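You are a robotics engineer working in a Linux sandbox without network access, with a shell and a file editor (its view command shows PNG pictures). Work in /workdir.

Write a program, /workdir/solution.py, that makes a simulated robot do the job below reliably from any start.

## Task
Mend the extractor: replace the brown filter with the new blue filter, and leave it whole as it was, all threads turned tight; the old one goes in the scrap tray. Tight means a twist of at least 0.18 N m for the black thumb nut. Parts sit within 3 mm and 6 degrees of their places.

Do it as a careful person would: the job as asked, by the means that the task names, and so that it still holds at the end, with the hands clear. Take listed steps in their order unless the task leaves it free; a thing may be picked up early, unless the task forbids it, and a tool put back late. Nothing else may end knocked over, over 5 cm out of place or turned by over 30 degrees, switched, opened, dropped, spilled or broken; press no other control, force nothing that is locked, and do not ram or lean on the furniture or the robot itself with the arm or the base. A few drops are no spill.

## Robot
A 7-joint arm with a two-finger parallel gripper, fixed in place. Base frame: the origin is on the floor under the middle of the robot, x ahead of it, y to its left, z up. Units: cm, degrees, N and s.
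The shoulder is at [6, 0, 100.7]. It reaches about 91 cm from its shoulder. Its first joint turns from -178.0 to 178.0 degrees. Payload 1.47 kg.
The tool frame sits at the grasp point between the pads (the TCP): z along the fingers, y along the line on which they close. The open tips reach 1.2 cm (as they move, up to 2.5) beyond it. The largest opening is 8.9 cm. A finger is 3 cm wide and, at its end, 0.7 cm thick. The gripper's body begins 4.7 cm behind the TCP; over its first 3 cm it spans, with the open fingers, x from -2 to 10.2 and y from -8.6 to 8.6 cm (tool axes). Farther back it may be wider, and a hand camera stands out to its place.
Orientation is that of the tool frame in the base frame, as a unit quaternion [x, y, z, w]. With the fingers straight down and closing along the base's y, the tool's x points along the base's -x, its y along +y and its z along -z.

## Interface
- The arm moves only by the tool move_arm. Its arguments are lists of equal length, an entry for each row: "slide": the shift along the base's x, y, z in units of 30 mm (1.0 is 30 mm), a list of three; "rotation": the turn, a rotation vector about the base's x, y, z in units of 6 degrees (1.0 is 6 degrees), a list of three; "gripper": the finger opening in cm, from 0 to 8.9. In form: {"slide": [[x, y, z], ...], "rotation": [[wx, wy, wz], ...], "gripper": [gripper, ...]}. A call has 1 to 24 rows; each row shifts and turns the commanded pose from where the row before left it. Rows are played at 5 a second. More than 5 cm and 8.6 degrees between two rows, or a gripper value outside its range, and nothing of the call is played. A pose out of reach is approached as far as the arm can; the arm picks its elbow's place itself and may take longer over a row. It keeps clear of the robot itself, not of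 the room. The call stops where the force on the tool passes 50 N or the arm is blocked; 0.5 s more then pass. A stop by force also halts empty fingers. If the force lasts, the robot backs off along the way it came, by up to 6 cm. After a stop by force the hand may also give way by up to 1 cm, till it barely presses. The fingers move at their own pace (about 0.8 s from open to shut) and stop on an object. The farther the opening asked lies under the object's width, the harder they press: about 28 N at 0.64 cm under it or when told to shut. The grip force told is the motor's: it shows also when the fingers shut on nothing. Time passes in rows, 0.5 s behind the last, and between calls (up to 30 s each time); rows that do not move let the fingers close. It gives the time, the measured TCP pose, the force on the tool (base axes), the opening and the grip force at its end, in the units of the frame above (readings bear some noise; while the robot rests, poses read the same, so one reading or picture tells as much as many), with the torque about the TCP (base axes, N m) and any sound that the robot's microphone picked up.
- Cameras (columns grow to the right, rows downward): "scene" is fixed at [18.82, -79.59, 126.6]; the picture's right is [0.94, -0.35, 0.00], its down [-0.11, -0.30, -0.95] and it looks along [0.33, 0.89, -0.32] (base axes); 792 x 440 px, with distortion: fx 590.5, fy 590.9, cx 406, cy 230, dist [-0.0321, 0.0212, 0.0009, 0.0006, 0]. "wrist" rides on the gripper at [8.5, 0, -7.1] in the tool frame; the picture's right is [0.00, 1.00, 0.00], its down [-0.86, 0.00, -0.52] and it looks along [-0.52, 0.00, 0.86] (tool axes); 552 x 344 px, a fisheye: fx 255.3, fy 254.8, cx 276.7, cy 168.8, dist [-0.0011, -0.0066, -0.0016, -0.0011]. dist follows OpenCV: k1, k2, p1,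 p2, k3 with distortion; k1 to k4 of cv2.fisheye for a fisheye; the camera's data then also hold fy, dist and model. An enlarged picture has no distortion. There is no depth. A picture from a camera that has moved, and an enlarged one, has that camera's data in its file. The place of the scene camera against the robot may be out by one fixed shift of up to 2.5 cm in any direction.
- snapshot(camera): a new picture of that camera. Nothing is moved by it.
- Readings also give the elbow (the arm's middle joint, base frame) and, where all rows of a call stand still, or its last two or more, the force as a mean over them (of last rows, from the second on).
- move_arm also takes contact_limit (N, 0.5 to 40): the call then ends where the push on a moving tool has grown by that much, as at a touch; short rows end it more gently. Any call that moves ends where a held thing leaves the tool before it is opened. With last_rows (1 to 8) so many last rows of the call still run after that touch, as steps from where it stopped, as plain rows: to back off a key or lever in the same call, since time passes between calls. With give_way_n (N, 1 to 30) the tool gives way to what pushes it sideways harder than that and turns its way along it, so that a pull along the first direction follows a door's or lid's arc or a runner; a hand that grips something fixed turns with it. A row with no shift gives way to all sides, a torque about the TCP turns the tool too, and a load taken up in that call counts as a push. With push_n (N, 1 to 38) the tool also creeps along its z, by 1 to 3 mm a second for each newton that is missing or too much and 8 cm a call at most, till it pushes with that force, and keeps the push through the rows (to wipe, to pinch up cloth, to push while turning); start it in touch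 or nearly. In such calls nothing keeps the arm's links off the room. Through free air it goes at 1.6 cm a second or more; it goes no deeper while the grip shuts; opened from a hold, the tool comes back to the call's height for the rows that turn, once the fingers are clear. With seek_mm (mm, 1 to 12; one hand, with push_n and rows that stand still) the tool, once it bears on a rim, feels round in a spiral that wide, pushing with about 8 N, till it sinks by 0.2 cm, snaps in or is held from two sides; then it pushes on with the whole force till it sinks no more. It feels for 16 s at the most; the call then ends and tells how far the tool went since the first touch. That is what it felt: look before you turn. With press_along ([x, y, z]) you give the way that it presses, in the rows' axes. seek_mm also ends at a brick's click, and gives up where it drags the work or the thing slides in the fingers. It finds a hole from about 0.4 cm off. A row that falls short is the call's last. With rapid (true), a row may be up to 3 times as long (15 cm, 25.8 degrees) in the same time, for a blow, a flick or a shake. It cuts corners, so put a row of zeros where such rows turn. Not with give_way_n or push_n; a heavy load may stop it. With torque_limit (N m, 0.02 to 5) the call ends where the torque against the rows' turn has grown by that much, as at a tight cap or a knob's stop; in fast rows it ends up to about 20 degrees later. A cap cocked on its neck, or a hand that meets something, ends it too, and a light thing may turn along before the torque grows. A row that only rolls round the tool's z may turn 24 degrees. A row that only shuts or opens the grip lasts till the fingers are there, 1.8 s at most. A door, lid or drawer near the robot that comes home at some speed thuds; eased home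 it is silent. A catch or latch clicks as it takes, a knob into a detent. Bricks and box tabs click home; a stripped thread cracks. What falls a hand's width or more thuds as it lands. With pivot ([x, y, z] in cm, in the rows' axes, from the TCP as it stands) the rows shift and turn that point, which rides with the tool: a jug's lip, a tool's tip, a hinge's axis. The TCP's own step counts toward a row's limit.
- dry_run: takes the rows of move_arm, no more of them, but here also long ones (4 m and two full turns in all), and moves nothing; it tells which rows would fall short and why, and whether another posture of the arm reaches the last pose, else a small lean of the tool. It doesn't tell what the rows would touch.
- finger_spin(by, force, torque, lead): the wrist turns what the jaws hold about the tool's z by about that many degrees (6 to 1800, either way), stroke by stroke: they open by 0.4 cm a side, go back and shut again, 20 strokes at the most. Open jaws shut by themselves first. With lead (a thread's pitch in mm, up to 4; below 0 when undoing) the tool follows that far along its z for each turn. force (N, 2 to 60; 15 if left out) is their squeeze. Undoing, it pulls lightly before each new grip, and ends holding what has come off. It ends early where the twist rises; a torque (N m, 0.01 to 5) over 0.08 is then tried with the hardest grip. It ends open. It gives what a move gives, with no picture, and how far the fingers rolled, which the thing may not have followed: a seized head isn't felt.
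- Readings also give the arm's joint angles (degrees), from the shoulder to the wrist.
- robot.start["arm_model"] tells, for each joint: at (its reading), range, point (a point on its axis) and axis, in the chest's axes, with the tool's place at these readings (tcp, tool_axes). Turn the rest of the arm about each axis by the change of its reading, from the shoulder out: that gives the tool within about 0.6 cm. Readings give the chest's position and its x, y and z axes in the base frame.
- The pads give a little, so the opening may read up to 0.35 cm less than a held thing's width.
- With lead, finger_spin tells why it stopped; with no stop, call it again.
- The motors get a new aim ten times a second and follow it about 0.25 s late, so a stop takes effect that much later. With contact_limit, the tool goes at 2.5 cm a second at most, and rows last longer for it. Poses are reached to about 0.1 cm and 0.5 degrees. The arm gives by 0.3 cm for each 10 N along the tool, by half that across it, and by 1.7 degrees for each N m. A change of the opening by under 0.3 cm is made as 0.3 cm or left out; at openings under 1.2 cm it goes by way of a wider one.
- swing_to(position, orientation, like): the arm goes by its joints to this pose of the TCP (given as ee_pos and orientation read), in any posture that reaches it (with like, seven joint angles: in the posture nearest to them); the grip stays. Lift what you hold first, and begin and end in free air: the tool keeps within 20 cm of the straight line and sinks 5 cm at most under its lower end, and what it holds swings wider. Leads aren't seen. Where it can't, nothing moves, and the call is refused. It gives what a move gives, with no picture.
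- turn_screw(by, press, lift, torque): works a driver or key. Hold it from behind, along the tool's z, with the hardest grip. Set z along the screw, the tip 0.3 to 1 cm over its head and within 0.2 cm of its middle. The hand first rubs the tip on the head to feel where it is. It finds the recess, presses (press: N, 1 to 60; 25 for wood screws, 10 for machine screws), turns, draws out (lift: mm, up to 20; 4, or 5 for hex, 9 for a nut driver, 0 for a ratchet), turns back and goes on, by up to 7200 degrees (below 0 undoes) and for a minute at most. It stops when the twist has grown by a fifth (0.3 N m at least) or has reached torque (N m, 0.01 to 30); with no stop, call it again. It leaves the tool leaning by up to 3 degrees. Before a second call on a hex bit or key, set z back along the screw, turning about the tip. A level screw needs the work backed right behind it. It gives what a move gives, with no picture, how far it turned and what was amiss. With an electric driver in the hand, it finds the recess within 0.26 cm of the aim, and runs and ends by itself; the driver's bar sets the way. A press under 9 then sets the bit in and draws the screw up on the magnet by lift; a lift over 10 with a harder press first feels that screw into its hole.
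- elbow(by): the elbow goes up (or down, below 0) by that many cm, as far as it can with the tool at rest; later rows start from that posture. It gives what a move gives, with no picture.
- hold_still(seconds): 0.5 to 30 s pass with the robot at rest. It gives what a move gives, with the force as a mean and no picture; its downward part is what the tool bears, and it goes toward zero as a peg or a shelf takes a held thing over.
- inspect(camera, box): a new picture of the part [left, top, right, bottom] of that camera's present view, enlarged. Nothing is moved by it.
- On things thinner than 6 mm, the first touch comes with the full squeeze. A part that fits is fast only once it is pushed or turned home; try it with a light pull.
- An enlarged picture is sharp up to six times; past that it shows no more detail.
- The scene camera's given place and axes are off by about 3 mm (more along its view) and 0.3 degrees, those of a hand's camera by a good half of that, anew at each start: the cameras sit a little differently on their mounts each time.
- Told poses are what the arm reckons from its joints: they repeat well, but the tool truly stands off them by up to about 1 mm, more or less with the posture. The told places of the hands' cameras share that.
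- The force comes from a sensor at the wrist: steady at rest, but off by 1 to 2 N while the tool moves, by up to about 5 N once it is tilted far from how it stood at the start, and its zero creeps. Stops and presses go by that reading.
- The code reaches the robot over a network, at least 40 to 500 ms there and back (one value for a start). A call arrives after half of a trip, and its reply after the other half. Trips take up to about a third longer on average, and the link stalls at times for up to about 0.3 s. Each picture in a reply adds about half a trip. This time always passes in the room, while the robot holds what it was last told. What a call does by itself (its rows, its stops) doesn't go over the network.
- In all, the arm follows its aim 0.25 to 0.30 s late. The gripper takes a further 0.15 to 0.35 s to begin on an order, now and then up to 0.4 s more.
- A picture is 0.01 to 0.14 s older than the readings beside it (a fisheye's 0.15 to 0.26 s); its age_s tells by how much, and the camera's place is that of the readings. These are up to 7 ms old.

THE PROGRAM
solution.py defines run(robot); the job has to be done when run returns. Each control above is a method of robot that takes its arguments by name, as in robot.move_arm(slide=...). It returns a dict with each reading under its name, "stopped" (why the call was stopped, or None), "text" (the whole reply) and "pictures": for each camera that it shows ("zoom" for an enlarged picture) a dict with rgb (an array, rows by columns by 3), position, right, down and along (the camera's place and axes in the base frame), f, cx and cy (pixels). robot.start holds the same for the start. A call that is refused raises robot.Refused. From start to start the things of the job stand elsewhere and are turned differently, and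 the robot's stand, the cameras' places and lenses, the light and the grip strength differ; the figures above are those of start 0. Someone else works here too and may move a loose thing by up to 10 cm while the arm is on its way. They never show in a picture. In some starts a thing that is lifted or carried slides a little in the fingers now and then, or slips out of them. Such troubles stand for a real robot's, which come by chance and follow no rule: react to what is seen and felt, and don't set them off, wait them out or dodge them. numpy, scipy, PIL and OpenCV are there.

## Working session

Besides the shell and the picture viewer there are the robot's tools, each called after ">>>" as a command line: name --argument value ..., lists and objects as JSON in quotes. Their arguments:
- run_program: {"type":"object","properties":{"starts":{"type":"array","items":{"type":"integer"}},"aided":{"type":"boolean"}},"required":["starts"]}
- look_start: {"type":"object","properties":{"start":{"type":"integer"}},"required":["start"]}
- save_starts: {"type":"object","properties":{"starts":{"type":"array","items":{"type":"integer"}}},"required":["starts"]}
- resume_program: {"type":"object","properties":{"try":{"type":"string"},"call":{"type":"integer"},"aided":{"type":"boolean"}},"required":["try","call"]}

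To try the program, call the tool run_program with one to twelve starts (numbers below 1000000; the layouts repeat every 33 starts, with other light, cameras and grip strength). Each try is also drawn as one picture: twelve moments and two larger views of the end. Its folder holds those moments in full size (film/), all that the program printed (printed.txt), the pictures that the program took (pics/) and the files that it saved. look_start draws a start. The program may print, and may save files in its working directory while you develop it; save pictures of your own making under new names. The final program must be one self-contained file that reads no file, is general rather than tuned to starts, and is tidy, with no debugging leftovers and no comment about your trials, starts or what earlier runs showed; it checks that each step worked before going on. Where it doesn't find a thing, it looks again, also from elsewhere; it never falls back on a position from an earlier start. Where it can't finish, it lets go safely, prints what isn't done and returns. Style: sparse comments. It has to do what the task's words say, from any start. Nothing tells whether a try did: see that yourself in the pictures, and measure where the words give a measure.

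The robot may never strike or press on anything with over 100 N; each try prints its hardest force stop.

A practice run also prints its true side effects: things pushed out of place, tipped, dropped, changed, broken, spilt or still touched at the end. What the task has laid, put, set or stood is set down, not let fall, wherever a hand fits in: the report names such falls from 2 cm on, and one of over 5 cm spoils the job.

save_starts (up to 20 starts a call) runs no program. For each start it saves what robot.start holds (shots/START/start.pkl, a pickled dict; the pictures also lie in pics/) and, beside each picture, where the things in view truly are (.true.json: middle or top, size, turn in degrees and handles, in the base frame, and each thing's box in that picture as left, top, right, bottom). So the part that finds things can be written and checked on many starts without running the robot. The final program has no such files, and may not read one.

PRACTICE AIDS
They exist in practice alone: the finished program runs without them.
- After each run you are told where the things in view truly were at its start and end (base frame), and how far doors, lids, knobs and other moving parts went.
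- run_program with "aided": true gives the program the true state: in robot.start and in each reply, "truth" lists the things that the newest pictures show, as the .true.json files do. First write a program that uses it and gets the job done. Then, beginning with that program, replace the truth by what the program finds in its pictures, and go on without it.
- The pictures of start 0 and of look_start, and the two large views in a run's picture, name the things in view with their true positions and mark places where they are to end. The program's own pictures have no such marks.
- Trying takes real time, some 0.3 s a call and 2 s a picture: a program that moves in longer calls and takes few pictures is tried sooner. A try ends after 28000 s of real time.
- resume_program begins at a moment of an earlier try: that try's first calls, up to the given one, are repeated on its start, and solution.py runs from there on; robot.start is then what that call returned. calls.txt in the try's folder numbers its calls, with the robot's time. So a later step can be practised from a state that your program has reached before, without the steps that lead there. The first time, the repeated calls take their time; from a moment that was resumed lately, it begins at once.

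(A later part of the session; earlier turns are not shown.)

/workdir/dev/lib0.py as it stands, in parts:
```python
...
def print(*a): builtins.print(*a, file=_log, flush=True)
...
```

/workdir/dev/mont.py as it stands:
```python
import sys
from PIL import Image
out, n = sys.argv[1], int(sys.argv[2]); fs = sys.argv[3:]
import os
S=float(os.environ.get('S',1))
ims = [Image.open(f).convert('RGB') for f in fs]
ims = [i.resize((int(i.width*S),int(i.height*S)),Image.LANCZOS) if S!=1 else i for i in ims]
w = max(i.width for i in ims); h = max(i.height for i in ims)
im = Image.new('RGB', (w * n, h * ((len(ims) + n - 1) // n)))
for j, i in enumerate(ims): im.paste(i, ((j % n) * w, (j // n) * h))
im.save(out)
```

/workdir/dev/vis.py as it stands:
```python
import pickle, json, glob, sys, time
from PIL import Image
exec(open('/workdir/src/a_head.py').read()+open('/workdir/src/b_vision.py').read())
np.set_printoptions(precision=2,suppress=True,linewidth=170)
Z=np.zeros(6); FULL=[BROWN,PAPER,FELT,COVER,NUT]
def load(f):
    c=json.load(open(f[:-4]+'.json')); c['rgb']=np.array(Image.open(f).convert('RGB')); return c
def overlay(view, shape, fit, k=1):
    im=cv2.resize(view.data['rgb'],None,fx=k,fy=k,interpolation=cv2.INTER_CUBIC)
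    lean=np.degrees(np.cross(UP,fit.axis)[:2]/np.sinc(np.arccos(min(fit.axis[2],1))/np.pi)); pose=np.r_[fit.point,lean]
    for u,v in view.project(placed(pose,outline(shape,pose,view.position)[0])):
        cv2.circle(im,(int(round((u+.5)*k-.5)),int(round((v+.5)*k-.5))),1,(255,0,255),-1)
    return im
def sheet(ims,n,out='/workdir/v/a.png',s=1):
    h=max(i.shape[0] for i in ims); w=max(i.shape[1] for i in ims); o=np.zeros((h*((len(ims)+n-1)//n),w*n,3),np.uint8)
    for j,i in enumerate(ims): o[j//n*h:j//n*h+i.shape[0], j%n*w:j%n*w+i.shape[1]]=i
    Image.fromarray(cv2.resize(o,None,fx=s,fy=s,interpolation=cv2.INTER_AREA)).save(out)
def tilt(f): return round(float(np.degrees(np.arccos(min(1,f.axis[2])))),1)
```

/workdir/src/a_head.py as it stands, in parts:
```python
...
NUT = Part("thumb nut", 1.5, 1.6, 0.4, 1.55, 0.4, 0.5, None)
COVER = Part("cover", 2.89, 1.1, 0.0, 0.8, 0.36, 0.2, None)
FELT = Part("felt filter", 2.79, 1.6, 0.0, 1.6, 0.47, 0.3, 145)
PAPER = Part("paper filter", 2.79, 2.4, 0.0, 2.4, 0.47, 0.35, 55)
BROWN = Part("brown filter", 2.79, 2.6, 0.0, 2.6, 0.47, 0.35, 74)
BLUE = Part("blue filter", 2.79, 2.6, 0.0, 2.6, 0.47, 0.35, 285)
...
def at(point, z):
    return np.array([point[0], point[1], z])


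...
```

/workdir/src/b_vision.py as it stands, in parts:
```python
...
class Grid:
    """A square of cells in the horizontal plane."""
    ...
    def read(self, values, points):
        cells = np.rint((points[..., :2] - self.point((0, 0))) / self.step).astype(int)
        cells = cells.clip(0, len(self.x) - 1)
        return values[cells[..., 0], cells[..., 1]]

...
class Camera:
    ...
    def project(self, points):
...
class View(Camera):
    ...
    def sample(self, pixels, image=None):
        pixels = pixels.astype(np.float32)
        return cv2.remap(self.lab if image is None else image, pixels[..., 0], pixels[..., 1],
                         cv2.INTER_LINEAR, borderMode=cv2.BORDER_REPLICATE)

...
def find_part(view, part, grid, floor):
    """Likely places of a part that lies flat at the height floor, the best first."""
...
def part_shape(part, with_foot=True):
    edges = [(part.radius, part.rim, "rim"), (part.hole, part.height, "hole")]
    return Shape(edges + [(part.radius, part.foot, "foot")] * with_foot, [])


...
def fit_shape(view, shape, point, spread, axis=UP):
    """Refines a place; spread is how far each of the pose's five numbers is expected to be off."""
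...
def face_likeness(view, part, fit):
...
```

View /workdir/start0/pics/000_scene.png

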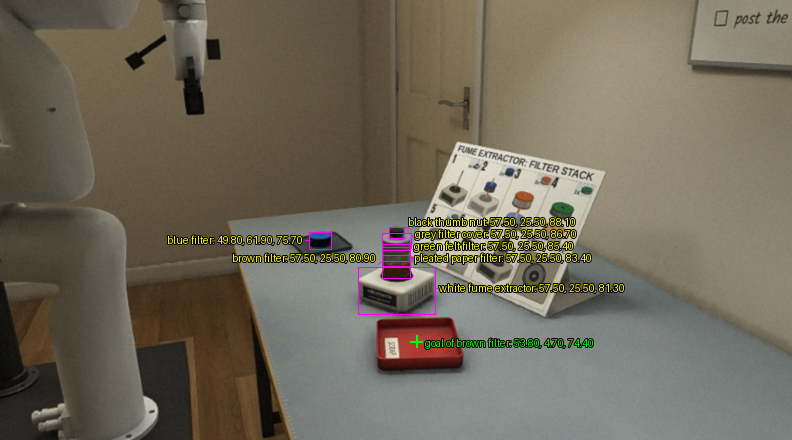

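```bash
cd /workdir && ls runs/005_start0/pics/*.png | wc -l && ls runs/005_start0/pics/*.png && cat dev/e3.py && cat dev/e4.py && cat dev/g1.py dev/geo.py; grep -v '^zoom' runs/005_start0/printed.txt | head -80 | cut -c1-220
```

```text
45
runs/005_start0/pics/043_wrist.png
runs/005_start0/pics/044_zoom.png
runs/005_start0/pics/049_wrist.png
runs/005_start0/pics/050_zoom.png
runs/005_start0/pics/053_wrist.png
runs/005_start0/pics/054_zoom.png
runs/005_start0/pics/058_wrist.png
runs/005_start0/pics/059_zoom.png
runs/005_start0/pics/063_wrist.png
runs/005_start0/pics/064_zoom.png
runs/005_start0/pics/068_wrist.png
runs/005_start0/pics/069_zoom.png
runs/005_start0/pics/072_wrist.png
runs/005_start0/pics/073_zoom.png
runs/005_start0/pics/078_wrist.png
runs/005_start0/pics/079_zoom.png
runs/005_start0/pics/082_wrist.png
runs/005_start0/pics/083_zoom.png
runs/005_start0/pics/087_wrist.png
runs/005_start0/pics/088_zoom.png
runs/005_start0/pics/092_wrist.png
runs/005_start0/pics/093_zoom.png
runs/005_start0/pics/097_wrist.png
runs/005_start0/pics/098_zoom.png
runs/005_start0/pics/101_wrist.png
runs/005_start0/pics/102_zoom.png
runs/005_start0/pics/107_wrist.png
runs/005_start0/pics/108_zoom.png
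runs/005_start0/pics/111_wrist.png
runs/005_start0/pics/112_zoom.png
runs/005_start0/pics/116_scene.png
runs/005_start0/pics/117_zoom.png
runs/005_start0/pics/119_wrist.png
runs/005_start0/pics/120_zoom.png
runs/005_start0/pics/123_wrist.png
runs/005_start0/pics/124_zoom.png
runs/005_start0/pics/128_wrist.png
runs/005_start0/pics/129_zoom.png
runs/005_start0/pics/133_wrist.png
runs/005_start0/pics/134_zoom.png
runs/005_start0/pics/137_wrist.png
runs/005_start0/pics/138_zoom.png
runs/005_start0/pics/145_wrist.png
runs/005_start0/pics/146_zoom.png
runs/005_start0/pics/149_wrist.png

def run(robot):
    t0=time.time()
    a = Arm(robot); a.grip = 0
    E = np.array([57.5,25.5]); B = np.array([49.8,61.9]); S=np.array([53.8,4.7])
    az = azim(E); R = hand(az)
    roll_to(a, R); a.log('rolled'); print(a.last['joint angles'])
    spots = {'black thumb nut':[40,16],'grey filter cover':[41,28],'green felt filter':[43,39],'pleated paper filter':[55,44]}
    def park(n, xy, ztcp, w, tilt=0, floor=74):
        Rr = hand(azim(xy), tilt)
        a.go([*xy, max(a.p[2],94)], Rr); a.go([*xy, ztcp + 1.0]); zoom(a,'wrist',a.p-[0,0,2],5,n+' held')
        a.go([*xy, ztcp - 1], step=0.2, contact_limit=3); a.log('down '+n)
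        a.go(grip=w + 1.2); a.go([*xy, ztcp + 5]); zoom(a,'wrist',[*xy,75],5,n+' parked'); tlog(a, n); a.go([*xy, 94])
    park('black thumb nut', spots['black thumb nut'], 74+3.1, 3)
    for n, zb, w in (('grey filter cover',86.2,5.8),('green felt filter',84.6,5.6),('pleated paper filter',82.2,5.6)):
        a.go([*E, 94], R, grip=7.2); zoom(a,'wrist',[*E,zb],7,n+' on stack')
        a.go([*E, zb + 0.2 + tip(w)], R, step=1.5); a.log('at')
        a.go(grip=0); a.log('shut '+n)
        a.go([*E, 92.5], R, step=1, contact_limit=8); a.log('up')
        zoom(a,'wrist',a.p-[0,0,2],7,n+' lifted'); tlog(a, n, 'white fume extractor','brown filter')
        park(n, spots[n], 74.2+tip(w), w)
    n='brown filter'; Rt = hand(az, 30)
    a.go([*E, 94], Rt, grip=7.2); zoom(a,'wrist',[*E,82],7,n+' on stack')
    a.go([*E, 79.6 + 0.4 + low(5.6,30)], Rt, step=1.5, contact_limit=5); a.log('at')
    a.go(grip=0); a.log('shut '+n)
    zoom(a,'scene',[*E,84],12,n+' gripped')
    a.go([*E, 93], Rt, step=1, contact_limit=8); a.log('up')
    zoom(a,'wrist',a.p-[0,0,2],7,n+' lifted'); tlog(a, n, 'white fume extractor')
    park(n, S, 74.8+low(5.6,30), 5.6, 30)
    a.go([*E, 94], R); zoom(a,'wrist',[*E,83],8,'bare rod')
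    n='blue filter'; Rb = hand(azim(B), 35)
    a.go([*B, 90], Rb, grip=7.5); a.log('over blue')
    a.go([*B, 82], Rb); zoom(a,'wrist',[*B,76],6,n)
    a.go([*B, 74.4 + 0.4 + low(5.6,35)], Rb, step=1.5, contact_limit=5); a.log('at')
    a.go(grip=0); a.log('shut '+n)
    a.go([*B, 90], Rb); Rt = hand(az, 35); a.go([*(B+E)/2, 96], Rt);  a.go([*E, 96], Rt); a.go([*E, 92.5], Rt); a.log('over rod')
    zoom(a,'wrist',a.p-[0,0,2],7,n+' over rod'); tlog(a, n, 'white fume extractor')
    a.go([*E, 79.6+low(5.6,35)-0.3], Rt, step=0.4, contact_limit=4); a.log('in'); snap(a); tlog(a, n, 'white fume extractor')
    print(time.time()-t0)

def run(robot):
    t0=time.time()
    a = Arm(robot); a.grip = 0
    E = np.array([57.5,25.5]); az = azim(E); R = hand(az); Rt = hand(az, 35)
    for z in np.arange(89, 81.5, -1):
        o=a.go([*E, z], Rt, step=0.5); a.log('step')
        if o['contact_force'][2]>8: break
    snap(a); tlog(a, 'blue filter', 'white fume extractor')
    zoom(a,'scene',[*E,84],8,' gripped')
    a.go(a.p+[0,0,0.3]); a.go(grip=7.2); a.go([*E, 93], step=1.5); tlog(a, 'blue filter')
    for t in (35, 40, 45, 50):
        a.go([*E, 90], hand(az,t)); a.go([*E, 85]); a.go([*E, 81], step=0.3, contact_limit=3); a.log('tilt %d, lowest %.2f' % (t, a.p[2]-low(7.2,t))); a.go([*E, 90])
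    a.go([*E, 93], R); a.go([*E, 86]);  a.go([*E, 81], step=0.3, contact_limit=3); a.log('upright'); a.go([*E, 94])
    spots = {'black thumb nut':[40.1,16],'grey filter cover':[41.1,28.1],'green felt filter':[43.1,39],'pleated paper filter':[55.1,44]}
    for n, zb, w, off in (('pleated paper filter',82.2,5.6,0),('green felt filter',84.6,5.6,0.15),('grey filter cover',86.2,5.8,0.3)):
        xy = spots[n]
        a.go([*xy, 94], hand(azim(xy)), grip=7.2); a.go([*xy, 78]); a.go([*xy, 74.25+tip(w)]); a.go(grip=0); a.log('shut '+n)
        a.go([*xy, 94]); a.go([*E, 94], R); X = E + [off, 0]; a.go([*X, 88.5+tip(w)+0.8], R); snap(a); tlog(a, n)
        a.go([*X, zb+0.25+tip(w)-0.3], R, step=0.3, contact_limit=5); a.log('in')
        if a.p[2] > zb+0.25+tip(w)+0.3:
            o=a.take(robot.move_arm(slide=[[0,0,0]]*4, rotation=[[0,0,0]]*4, gripper=[0]*4, push_n=8, seek_mm=5)); a.log('seek'); print(last_line(o))
        snap(a); tlog(a, n, 'white fume extractor')
        a.go(grip=7.2); a.go([*E, 94]); snap(a); tlog(a, n)
    n='black thumb nut'; xy = spots[n]; w=3
    a.go([*xy, 94], hand(azim(xy)), grip=4.5); a.go([*xy, 79]); a.go([*xy, 74.5+tip(w)]); a.go(grip=0); a.log('shut '+n)
    a.go([*xy, 94]); a.go([*E, 94], R); a.go([*E, 92.3], R); snap(a); tlog(a, n)
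    a.go([*E, 90], R, step=0.2, contact_limit=3); a.log('touch');  snap(a); tlog(a, n)
    print(time.time()-t0)
exec(open('dev/geo.py').read())
S=(1,8,14,20,29,31); data=[]; C0=[]
for k,s in enumerate(S):
    D=pickle.load(open(f'runs/008_start{s}/data.pkl','rb'))
    C0.append(D[0][5]['white fume extractor']['centre'][:2]+[74.]+[0]*6)
    for d in D[2:]: data.append((k,d[1],tolab(d[1]['rgb'])))
names=['seat_lo','nut_top','cover_rim','cover_lo','rod']
G0=np.array([[3.3,5.0],[1.5,14.9],[2.9,12.9],[2.9,12.2],[.2,14.5]])
x=np.r_[np.ravel(C0),G0.ravel(),0,0]; x0=x.copy(); n=len(S)*9
sig=np.r_[np.tile([.2,.2,.05,.17,.17,.17,.17,.17,.17],len(S)),[.3,.05,.05,.02,.05,.3,.05,.02,.1,.02],.5,.5]
solids=[(3.25,5,5.6),(2.8,5.6,12.2),(2.88,12.2,12.9),(1.5,13.6,14.9)]
ang=np.linspace(0,2*np.pi,120,endpoint=False)
for W,use in ((22,[0,1]),(12,[0,1]),(8,[0,1,2]),(5,[0,1,2,4]),(3,[0,1,2,4]),(3,[0,1,2,4])):
    obs=[]; G=x[n:-2].reshape(-1,2)
    for k,c,lab in data:
        C=x[k*9:k*9+3]; m=x[k*9+3:k*9+9]; e=np.array(c['position'])-C; b=np.arctan2(e[1],e[0])
        for j in use:
            r,z=G[j]; a=ang[visible(c,C,r,z,ang,solids)] if j<4 else ang[::3]
            if j in (1,2): a=a[np.cos(a-b)<r/np.hypot(*e[:2])-.1]
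            if j==4 and np.hypot(*e[:2])>6: continue
            if not len(a): continue
            uv=proj(c,m,circ(C,r,z,a)); t=proj(c,m,circ(C,r,z,a+1e-3))-uv; nn=np.stack([t[:,1],-t[:,0]],-1); nn/=np.linalg.norm(nn,axis=1)[:,None]
            d,g=snap(lab,uv,nn,W); ok=g>.6
            obs.append((k,c,j,a[ok],(uv+d[:,None]*nn)[ok],nn[ok]))
    def res(x,split=False):
        G=x[n:-2].reshape(-1,2)
        out=[((proj(c,x[k*9+3:k*9+9],circ(x[k*9:k*9+3],*G[j],a))+x[-2:]-q)*nn).sum(1) for k,c,j,a,q,nn in obs]
        return out if split else np.r_[np.concatenate(out)*.3,(x-x0)/sig]
    x=least_squares(res,x,loss='soft_l1',f_scale=.5,max_nfev=8).x
    print(W,[(names[j],round(float(np.median(abs(np.concatenate([r for r,o in zip(res(x,1),obs) if o[2]==j])))),2)) for j in use])
np.set_printoptions(precision=3,suppress=True,linewidth=150)
print((x-x0)[:n].reshape(-1,9)); print(x[n:-2].reshape(-1,2),x[-2:])
print([ (o[0],round(float(np.sqrt(np.median(r**2))),1)) for r,o in zip(res(x,1),obs) if o[2]==0])
print([ (o[0],round(float(np.sqrt(np.median(r**2))),1)) for r,o in zip(res(x,1),obs) if o[2]==1])
import numpy as np, cv2, pickle, json, sys
from scipy.spatial.transform import Rotation as Rot
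from scipy.optimize import least_squares
from scipy.ndimage import gaussian_filter1d
sys.path.insert(0,'dev')
def cam(c, m):
    A = np.array([c['right'], c['down'], c['along']]); p = np.array(c['position']) + m[:3] @ A
    return p, Rot.from_rotvec(np.radians(m[3:6])).as_matrix() @ A
def proj(c, m, P):
    p, A = cam(c, m); d = (P - p) @ A.T
    return d[:, :2] / d[:, 2:] * c['f'] + [c['cx'], c['cy']]
def circ(C, r, z, ang): return np.stack([C[0] + r*np.cos(ang), C[1] + r*np.sin(ang), C[2] + z + 0*ang], -1)
def visible(c, C, r, z, ang, solids):
    P = circ(C, r+0.03 if r>0.6 else r-0.03, z+0.02, ang) - C; e = np.array(c['position']) - C
    ok = np.ones(len(P), bool)
    for R, z0, z1 in solids:
        for h in np.linspace(z0, z1, 8):
            if h <= z+0.03: continue
            t = (h - P[:,2]) / (e[2] - P[:,2]); q = P[:, :2] + t[:,None]*(e[:2] - P[:, :2])
            ok &= np.hypot(*q.T) > R
    return ok
def snap(lab, uv, n, W):
    s = np.arange(-W-3, W+3.1, 0.5); t = np.stack([-n[:,1], n[:,0]], -1); prof = 0
    for k in (-2,-1,0,1,2):
        q = (uv[:,None] + k*t[:,None] + s[None,:,None]*n[:,None]).astype(np.float32)
        prof = prof + cv2.remap(lab, q[...,0], q[...,1], cv2.INTER_LINEAR, borderMode=cv2.BORDER_REPLICATE)/5
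    g = np.linalg.norm(gaussian_filter1d(prof, 1.6, axis=1, order=1), axis=-1)*2
    pk = (g >= np.roll(g,1,1)) & (g >= np.roll(g,-1,1)) & (abs(s) <= W)
    i = np.argmax(pk*g*np.exp(-.5*(s/W)**2), 1).clip(1,len(s)-2); j = np.arange(len(uv))
    a,b,d = g[j,i-1], g[j,i], g[j,i+1]
    return s[i] + 0.25*(a-d)/np.minimum(a-2*b+d,-1e-6), b*pk[j,i]
def tolab(rgb): return cv2.cvtColor(rgb.astype(np.float32)/255, cv2.COLOR_RGB2Lab)
def draw(c, m, P, im, col=(255,0,255), k=1):
    for u,v in proj(c,m,P): cv2.circle(im,(int(round((u+.5)*k-.5)),int(round((v+.5)*k-.5))),0,col,-1)
rolled t 203.4 p [57.55, 25.52, 95.49] q [0.974, 0.227, 0.001, 0.003] F [0.2, -0.3, -0.5] T [0.05, 0.02, 0.01] w 2.9 ff 28.0 stop None
[15.6, 21.3, 13.0, 91.8, -5.3, 67.6, 3.5]
down black thumb nut t 209.1 p [40.08, 15.96, 77.13] q [0.975, 0.222, -0.002, 0.0] F [-0.3, -0.3, 0.1] T [0.04, 0.0, 0.0] w 2.9 ff 27.4 stop stopped in row 7: the force on the tool changed by as much as was asked; the co
     black thumb nut [40.1, 16.0, 74.8] 127.0 0
at t 216.2 p [57.48, 25.44, 88.52] q [0.974, 0.226, 0.002, -0.001] F [0.1, -0.3, -0.4] T [0.04, 0.02, 0.01] w 7.16 ff 0.0 stop None
shut grey filter cover t 218.2 p [57.43, 25.45, 88.55] q [0.974, 0.226, 0.0, -0.003] F [0.1, -0.2, -0.4] T [0.04, -0.01, 0.0] w 5.71 ff 27.6 stop None
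up t 220.4 p [57.48, 25.5, 92.46] q [0.973, 0.23, -0.001, 0.001] F [0.3, -0.1, -0.8] T [0.02, 0.03, 0.01] w 5.71 ff 27.4 stop None
     grey filter cover [57.6, 25.5, 90.6] -55.0 0
     white fume extractor [57.5, 25.5, 81.3] -56.0 0
     brown filter [57.5, 25.5, 80.9] -56.0 0
down grey filter cover t 226.5 p [41.02, 28.03, 76.38] q [0.944, 0.331, -0.001, 0.0] F [0.2, 0.1, -0.2] T [0.02, 0.04, 0.01] w 5.71 ff 28.0 stop stopped in row 8: the force on the tool changed by as much as was asked; th
     grey filter cover [41.1, 28.1, 74.5] -43.0 0
at t 234.0 p [57.44, 25.45, 86.98] q [0.974, 0.228, -0.001, 0.0] F [0.1, -0.4, -0.2] T [0.06, 0.01, 0.01] w 7.23 ff 0.1 stop None
shut green felt filter t 236.0 p [57.44, 25.47, 86.99] q [0.974, 0.228, 0.0, 0.0] F [-0.1, -0.3, -0.4] T [0.04, -0.01, 0.0] w 5.51 ff 28.0 stop None
up t 238.8 p [57.54, 25.51, 92.55] q [0.974, 0.228, -0.001, 0.0] F [0.2, -0.5, -0.7] T [0.08, 0.03, -0.01] w 5.51 ff 27.6 stop None
     green felt filter [57.6, 25.5, 91.0] -56.0 0
     white fume extractor [57.5, 25.5, 81.3] -56.0 0
     brown filter [57.5, 25.5, 80.9] -56.0 0
down green felt filter t 244.5 p [43.01, 38.97, 76.38] q [0.919, 0.395, 0.0, 0.0] F [0.2, -0.2, 0.0] T [0.04, 0.0, 0.01] w 5.51 ff 27.5 stop stopped in row 7: the force on the tool changed by as much as was asked; the co
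     green felt filter [43.1, 39.0, 74.8] -35.0 0
at t 252.2 p [57.48, 25.43, 84.58] q [0.973, 0.229, 0.0, 0.0] F [0.1, -0.2, -0.4] T [0.03, 0.01, 0.0] w 7.16 ff 0.0 stop None
shut pleated paper filter t 254.0 p [57.47, 25.43, 84.62] q [0.973, 0.229, -0.002, 0.003] F [-0.3, -0.3, 0.2] T [0.06, -0.01, 0.01] w 5.54 ff 26.9 stop None
up t 257.7 p [57.48, 25.57, 92.5] q [0.974, 0.225, 0.001, 0.0] F [0.0, -0.1, -0.8] T [0.02, 0.0, -0.01] w 5.54 ff 27.3 stop None
     pleated paper filter [57.5, 25.6, 91.3] -56.0 0
     white fume extractor [57.5, 25.5, 81.3] -56.0 0
     brown filter [57.5, 25.5, 80.9] -56.0 0
down pleated paper filter t 264.4 p [55.02, 43.99, 76.42] q [0.934, 0.358, -0.001, -0.001] F [0.1, -0.5, 0.2] T [0.06, 0.0, 0.01] w 5.54 ff 27.9 stop stopped in row 7: the force on the tool changed by as much as was aske
     pleated paper filter [55.1, 44.0, 75.2] -40.0 0
at t 277.2 p [57.49, 25.45, 83.29] q [0.94, 0.222, 0.254, -0.06] F [0.6, 0.4, -0.3] T [-0.04, 0.04, 0.0] w 7.16 ff 0.0 stop stopped in row 8: the force on the tool changed by as much as was asked; the commanded pose now 
shut brown filter t 279.9 p [57.45, 25.43, 83.28] q [0.94, 0.222, 0.254, -0.06] F [0.6, 1.7, -0.6] T [0.01, -0.01, 0.0] w 5.54 ff 27.7 stop None
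up t 284.7 p [57.51, 25.47, 93.02] q [0.941, 0.222, 0.248, -0.059] F [0.4, 0.4, -1.1] T [-0.01, -0.01, -0.02] w 5.54 ff 27.2 stop None
     brown filter [57.5, 25.5, 90.6] -56.0 1
     white fume extractor [57.5, 25.5, 81.3] -56.0 0
down brown filter t 289.8 p [53.78, 4.71, 78.07] q [0.964, 0.046, 0.26, -0.012] F [-0.2, 0.4, -0.4] T [-0.08, -0.07, -0.04] w 5.54 ff 27.5 stop stopped in row 4: the force on the tool changed by as much as was asked; the
     brown filter [53.8, 4.7, 75.7] -77.0 0
over blue t 298.3 p [49.72, 61.92, 89.93] q [0.847, 0.439, 0.267, -0.137] F [0.8, 0.6, 0.3] T [-0.09, 0.08, 0.02] w 7.42 ff 0.0 stop None
at t 301.9 p [49.87, 61.86, 77.35] q [0.848, 0.438, 0.265, -0.14] F [0.7, 0.5, 0.4] T [-0.08, 0.09, 0.04] w 7.42 ff 0.0 stop None
shut blue filter t 303.9 p [49.84, 61.87, 77.37] q [0.847, 0.438, 0.265, -0.141] F [0.8, 0.4, 0.5] T [-0.06, 0.11, 0.04] w 5.61 ff 28.6 stop None
over rod t 309.6 p [57.53, 25.51, 92.61] q [0.929, 0.217, 0.293, -0.066] F [0.4, 0.6, -0.8] T [-0.06, 0.01, -0.03] w 5.61 ff 27.6 stop None
     blue filter [57.6, 25.5, 90.9] -111.0 1
     white fume extractor [57.5, 25.5, 81.3] -56.0 0
in t 312.3 p [57.52, 25.51, 89.73] q [0.929, 0.217, 0.291, -0.067] F [-0.5, 0.6, -1.4] T [-0.01, -0.02, -0.02] w 5.61 ff 28.3 stop stopped in row 9: the force on the tool changed by as much as was asked; the commanded po
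     blue filter [57.6, 25.5, 88.1] -111.0 1
     white fume extractor [57.5, 25.5, 81.3] -56.0 0
110.98045015335083
```

```bash
cd /workdir && grep '^zoom' runs/005_start0/printed.txt | cut -c1-60; S=0.45 python3 dev/mont.py v/a.png 6 runs/005_start0/pics/*zoom.png
```

```text
zoom black thumb nut held [175, 119, 381, 324] (552, 552, 3)
zoom black thumb nut parked [201, 90, 355, 244] (552, 552, 3
zoom grey filter cover on stack [172, 58, 382, 268] (552, 55
zoom grey filter cover lifted [134, 79, 421, 344] (552, 552,
zoom grey filter cover held [174, 120, 380, 325] (552, 552, 
zoom grey filter cover parked [196, 94, 357, 254] (552, 552,
zoom green felt filter on stack [181, 56, 374, 250] (552, 55
zoom green felt filter lifted [134, 79, 421, 344] (552, 552,
zoom green felt filter held [175, 120, 380, 325] (552, 552, 
zoom green felt filter parked [197, 94, 357, 254] (552, 552,
zoom pleated paper filter on stack [190, 51, 363, 224] (552,
zoom pleated paper filter lifted [133, 78, 421, 344] (552, 5
zoom pleated paper filter held [175, 120, 379, 325] (552, 55
zoom pleated paper filter parked [198, 93, 358, 253] (552, 5
zoom brown filter on stack [199, 130, 356, 287] (552, 552, 3
zoom brown filter gripped [343, 191, 461, 309] (441, 792, 3)
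zoom brown filter lifted [139, 102, 414, 344] (552, 552, 3) 
zoom brown filter held [179, 141, 376, 338] (552, 552, 3) {'
zoom brown filter parked [207, 147, 347, 287] (552, 552, 3) 
zoom bare rod [174, 41, 378, 245] (552, 552, 3) {'position':
zoom blue filter [186, 139, 367, 320] (552, 552, 3) {'positi
zoom blue filter over rod [139, 105, 414, 344] (552, 552, 3)
```

View /workdir/v/a.png

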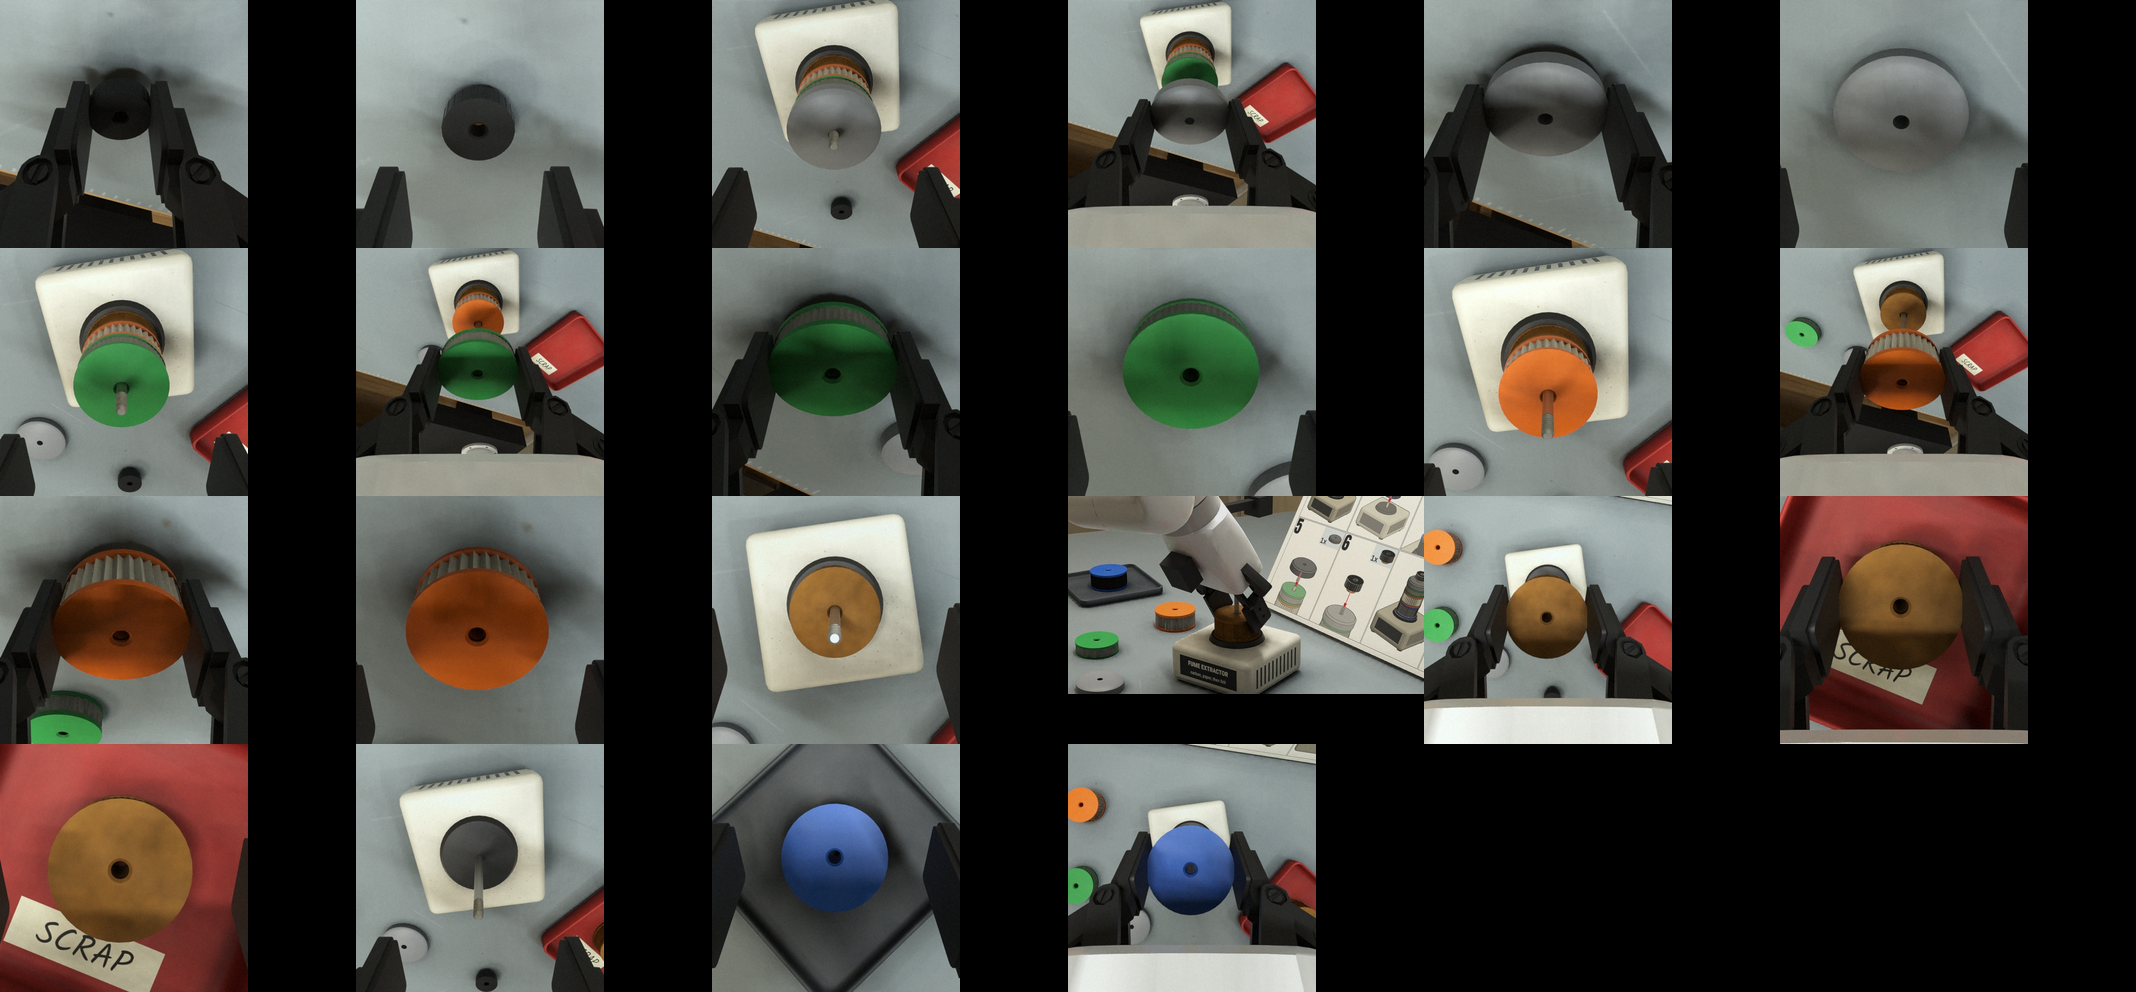

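```bash
cd /workdir && cat > dev/t2.py <<'EOF'
exec(open('dev/vis.py').read())
d='runs/005_start0/pics/%03d_zoom.png'
parked=[(50,NUT,[40.1,16,74]),(69,COVER,[41.1,28.1,74]),(88,FELT,[43.1,39,74]),(102,PAPER,[55.1,44,74]),(129,BROWN,[53.8,4.7,74.4]),(138,BLUE,[49.8,61.9,74.4])]
parked=[(50,NUT,[40.1,16,74]),(69,COVER,[41.1,28.1,74]),(88,FELT,[43.1,39,74]),(108,PAPER,[55.1,44,74]),(129,BROWN,[53.8,4.7,74.4]),(138,BLUE,[49.8,61.9,74.4])]
ims=[]
for n,part,P in parked:
    v=View(load(d%n),Z); P=np.array(P,float)
    c=find_part(v,part,Grid(P,6,.1),P[2]); print(part.name,[(p-P[:2],round(q,2)) for p,q in c])
    if not c: continue
    f=fit_shape(v,part_shape(part),at(c[0][0],P[2]),np.array([1,1,.3,3,3])); print('   ',f.point-P,tilt(f),round(f.support,2),face_likeness(v,part,f))
    spin=np.exp(2j*np.pi*np.linspace(0,1,32)); ring=f.point+[0,0,part.height]+.65*part.radius*np.stack([spin.real,spin.imag,0*spin.real],-1)
    L=np.median(v.sample(v.project(ring[None]))[0],0); print('    lab',L,np.degrees(np.arctan2(L[2],L[1])),np.hypot(L[1],L[2])/(L[0]+16))
    ims.append(overlay(v,part_shape(part),f))
held=[(44,NUT,[40.08,15.96,75]),(59,COVER,[57.55,25.5,90.1]),(79,FELT,[57.6,25.5,90.2]),(98,PAPER,[57.5,25.6,90.1]),(120,BROWN,[57.5,25.5,89.3]),(146,BLUE,[57.6,25.5,89.6])]
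for n,part,P in held:
    v=View(load(d%n),Z); P=np.array(P,float)
    f=fit_shape(v,part_shape(part),P,np.array([.5,.5,.3,5,5])); print(part.name,'held',f.point-P,tilt(f),round(f.support,2),face_likeness(v,part,f))
    ims.append(overlay(v,part_shape(part),f))
sheet(ims,4,s=.9)
EOF
python3 dev/t2.py
```

```text
thumb nut [(array([-0.1,  0.1]), 0.79)]
    [-0.04  0.16  0.15] 0.3 0.92 1.0
    lab [16.1  -0.56  1.47] 110.92144 0.04909292
cover [(array([-0.1,  0.1]), 0.55)]
    [0.01 0.23 0.27] 0.4 0.93 1.0
    lab [42.29 -1.56  2.68] 120.27296 0.053255077
felt filter [(array([-0.1,  0.2]), 0.92)]
    [0.01 0.25 0.25] 0.0 0.95 0.9884416460990906
    lab [ 35.38 -30.45  23.39] 142.46153 0.7472624
paper filter [(array([-0.1,  0.2]), 0.94)]
    [0.01 0.26 0.22] 0.1 0.97 0.9912592768669128
    lab [27.78 25.11 33.09] 52.809883 0.94877285
brown filter [(array([0. , 0.2]), 0.89)]
    [0.05 0.18 0.25] 0.2 1.0 0.9821128249168396
    lab [41.05 11.94 32.92] 70.06396 0.6138091
blue filter [(array([-0.1,  0.1]), 0.95)]
    [-0.08  0.14  0.18] 0.1 1.0 0.9916760921478271
    lab [ 34.98   7.18 -33.59] -77.924835 0.67367053
thumb nut held [-0.11  0.3   0.16] 0.5 0.88 1.0
cover held [0.05 0.22 0.16] 1.8 0.98 1.0
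felt filter held [0.05 0.28 0.13] 0.2 0.91 0.9800549149513245
paper filter held [0.06 0.17 0.15] 0.8 0.91 0.9899348020553589
brown filter held [-0.2   0.02 -0.03] 4.1 0.59 0.9923563003540039
blue filter held [-0.11  0.13  0.24] 0.8 0.97 0.9971035718917847
```

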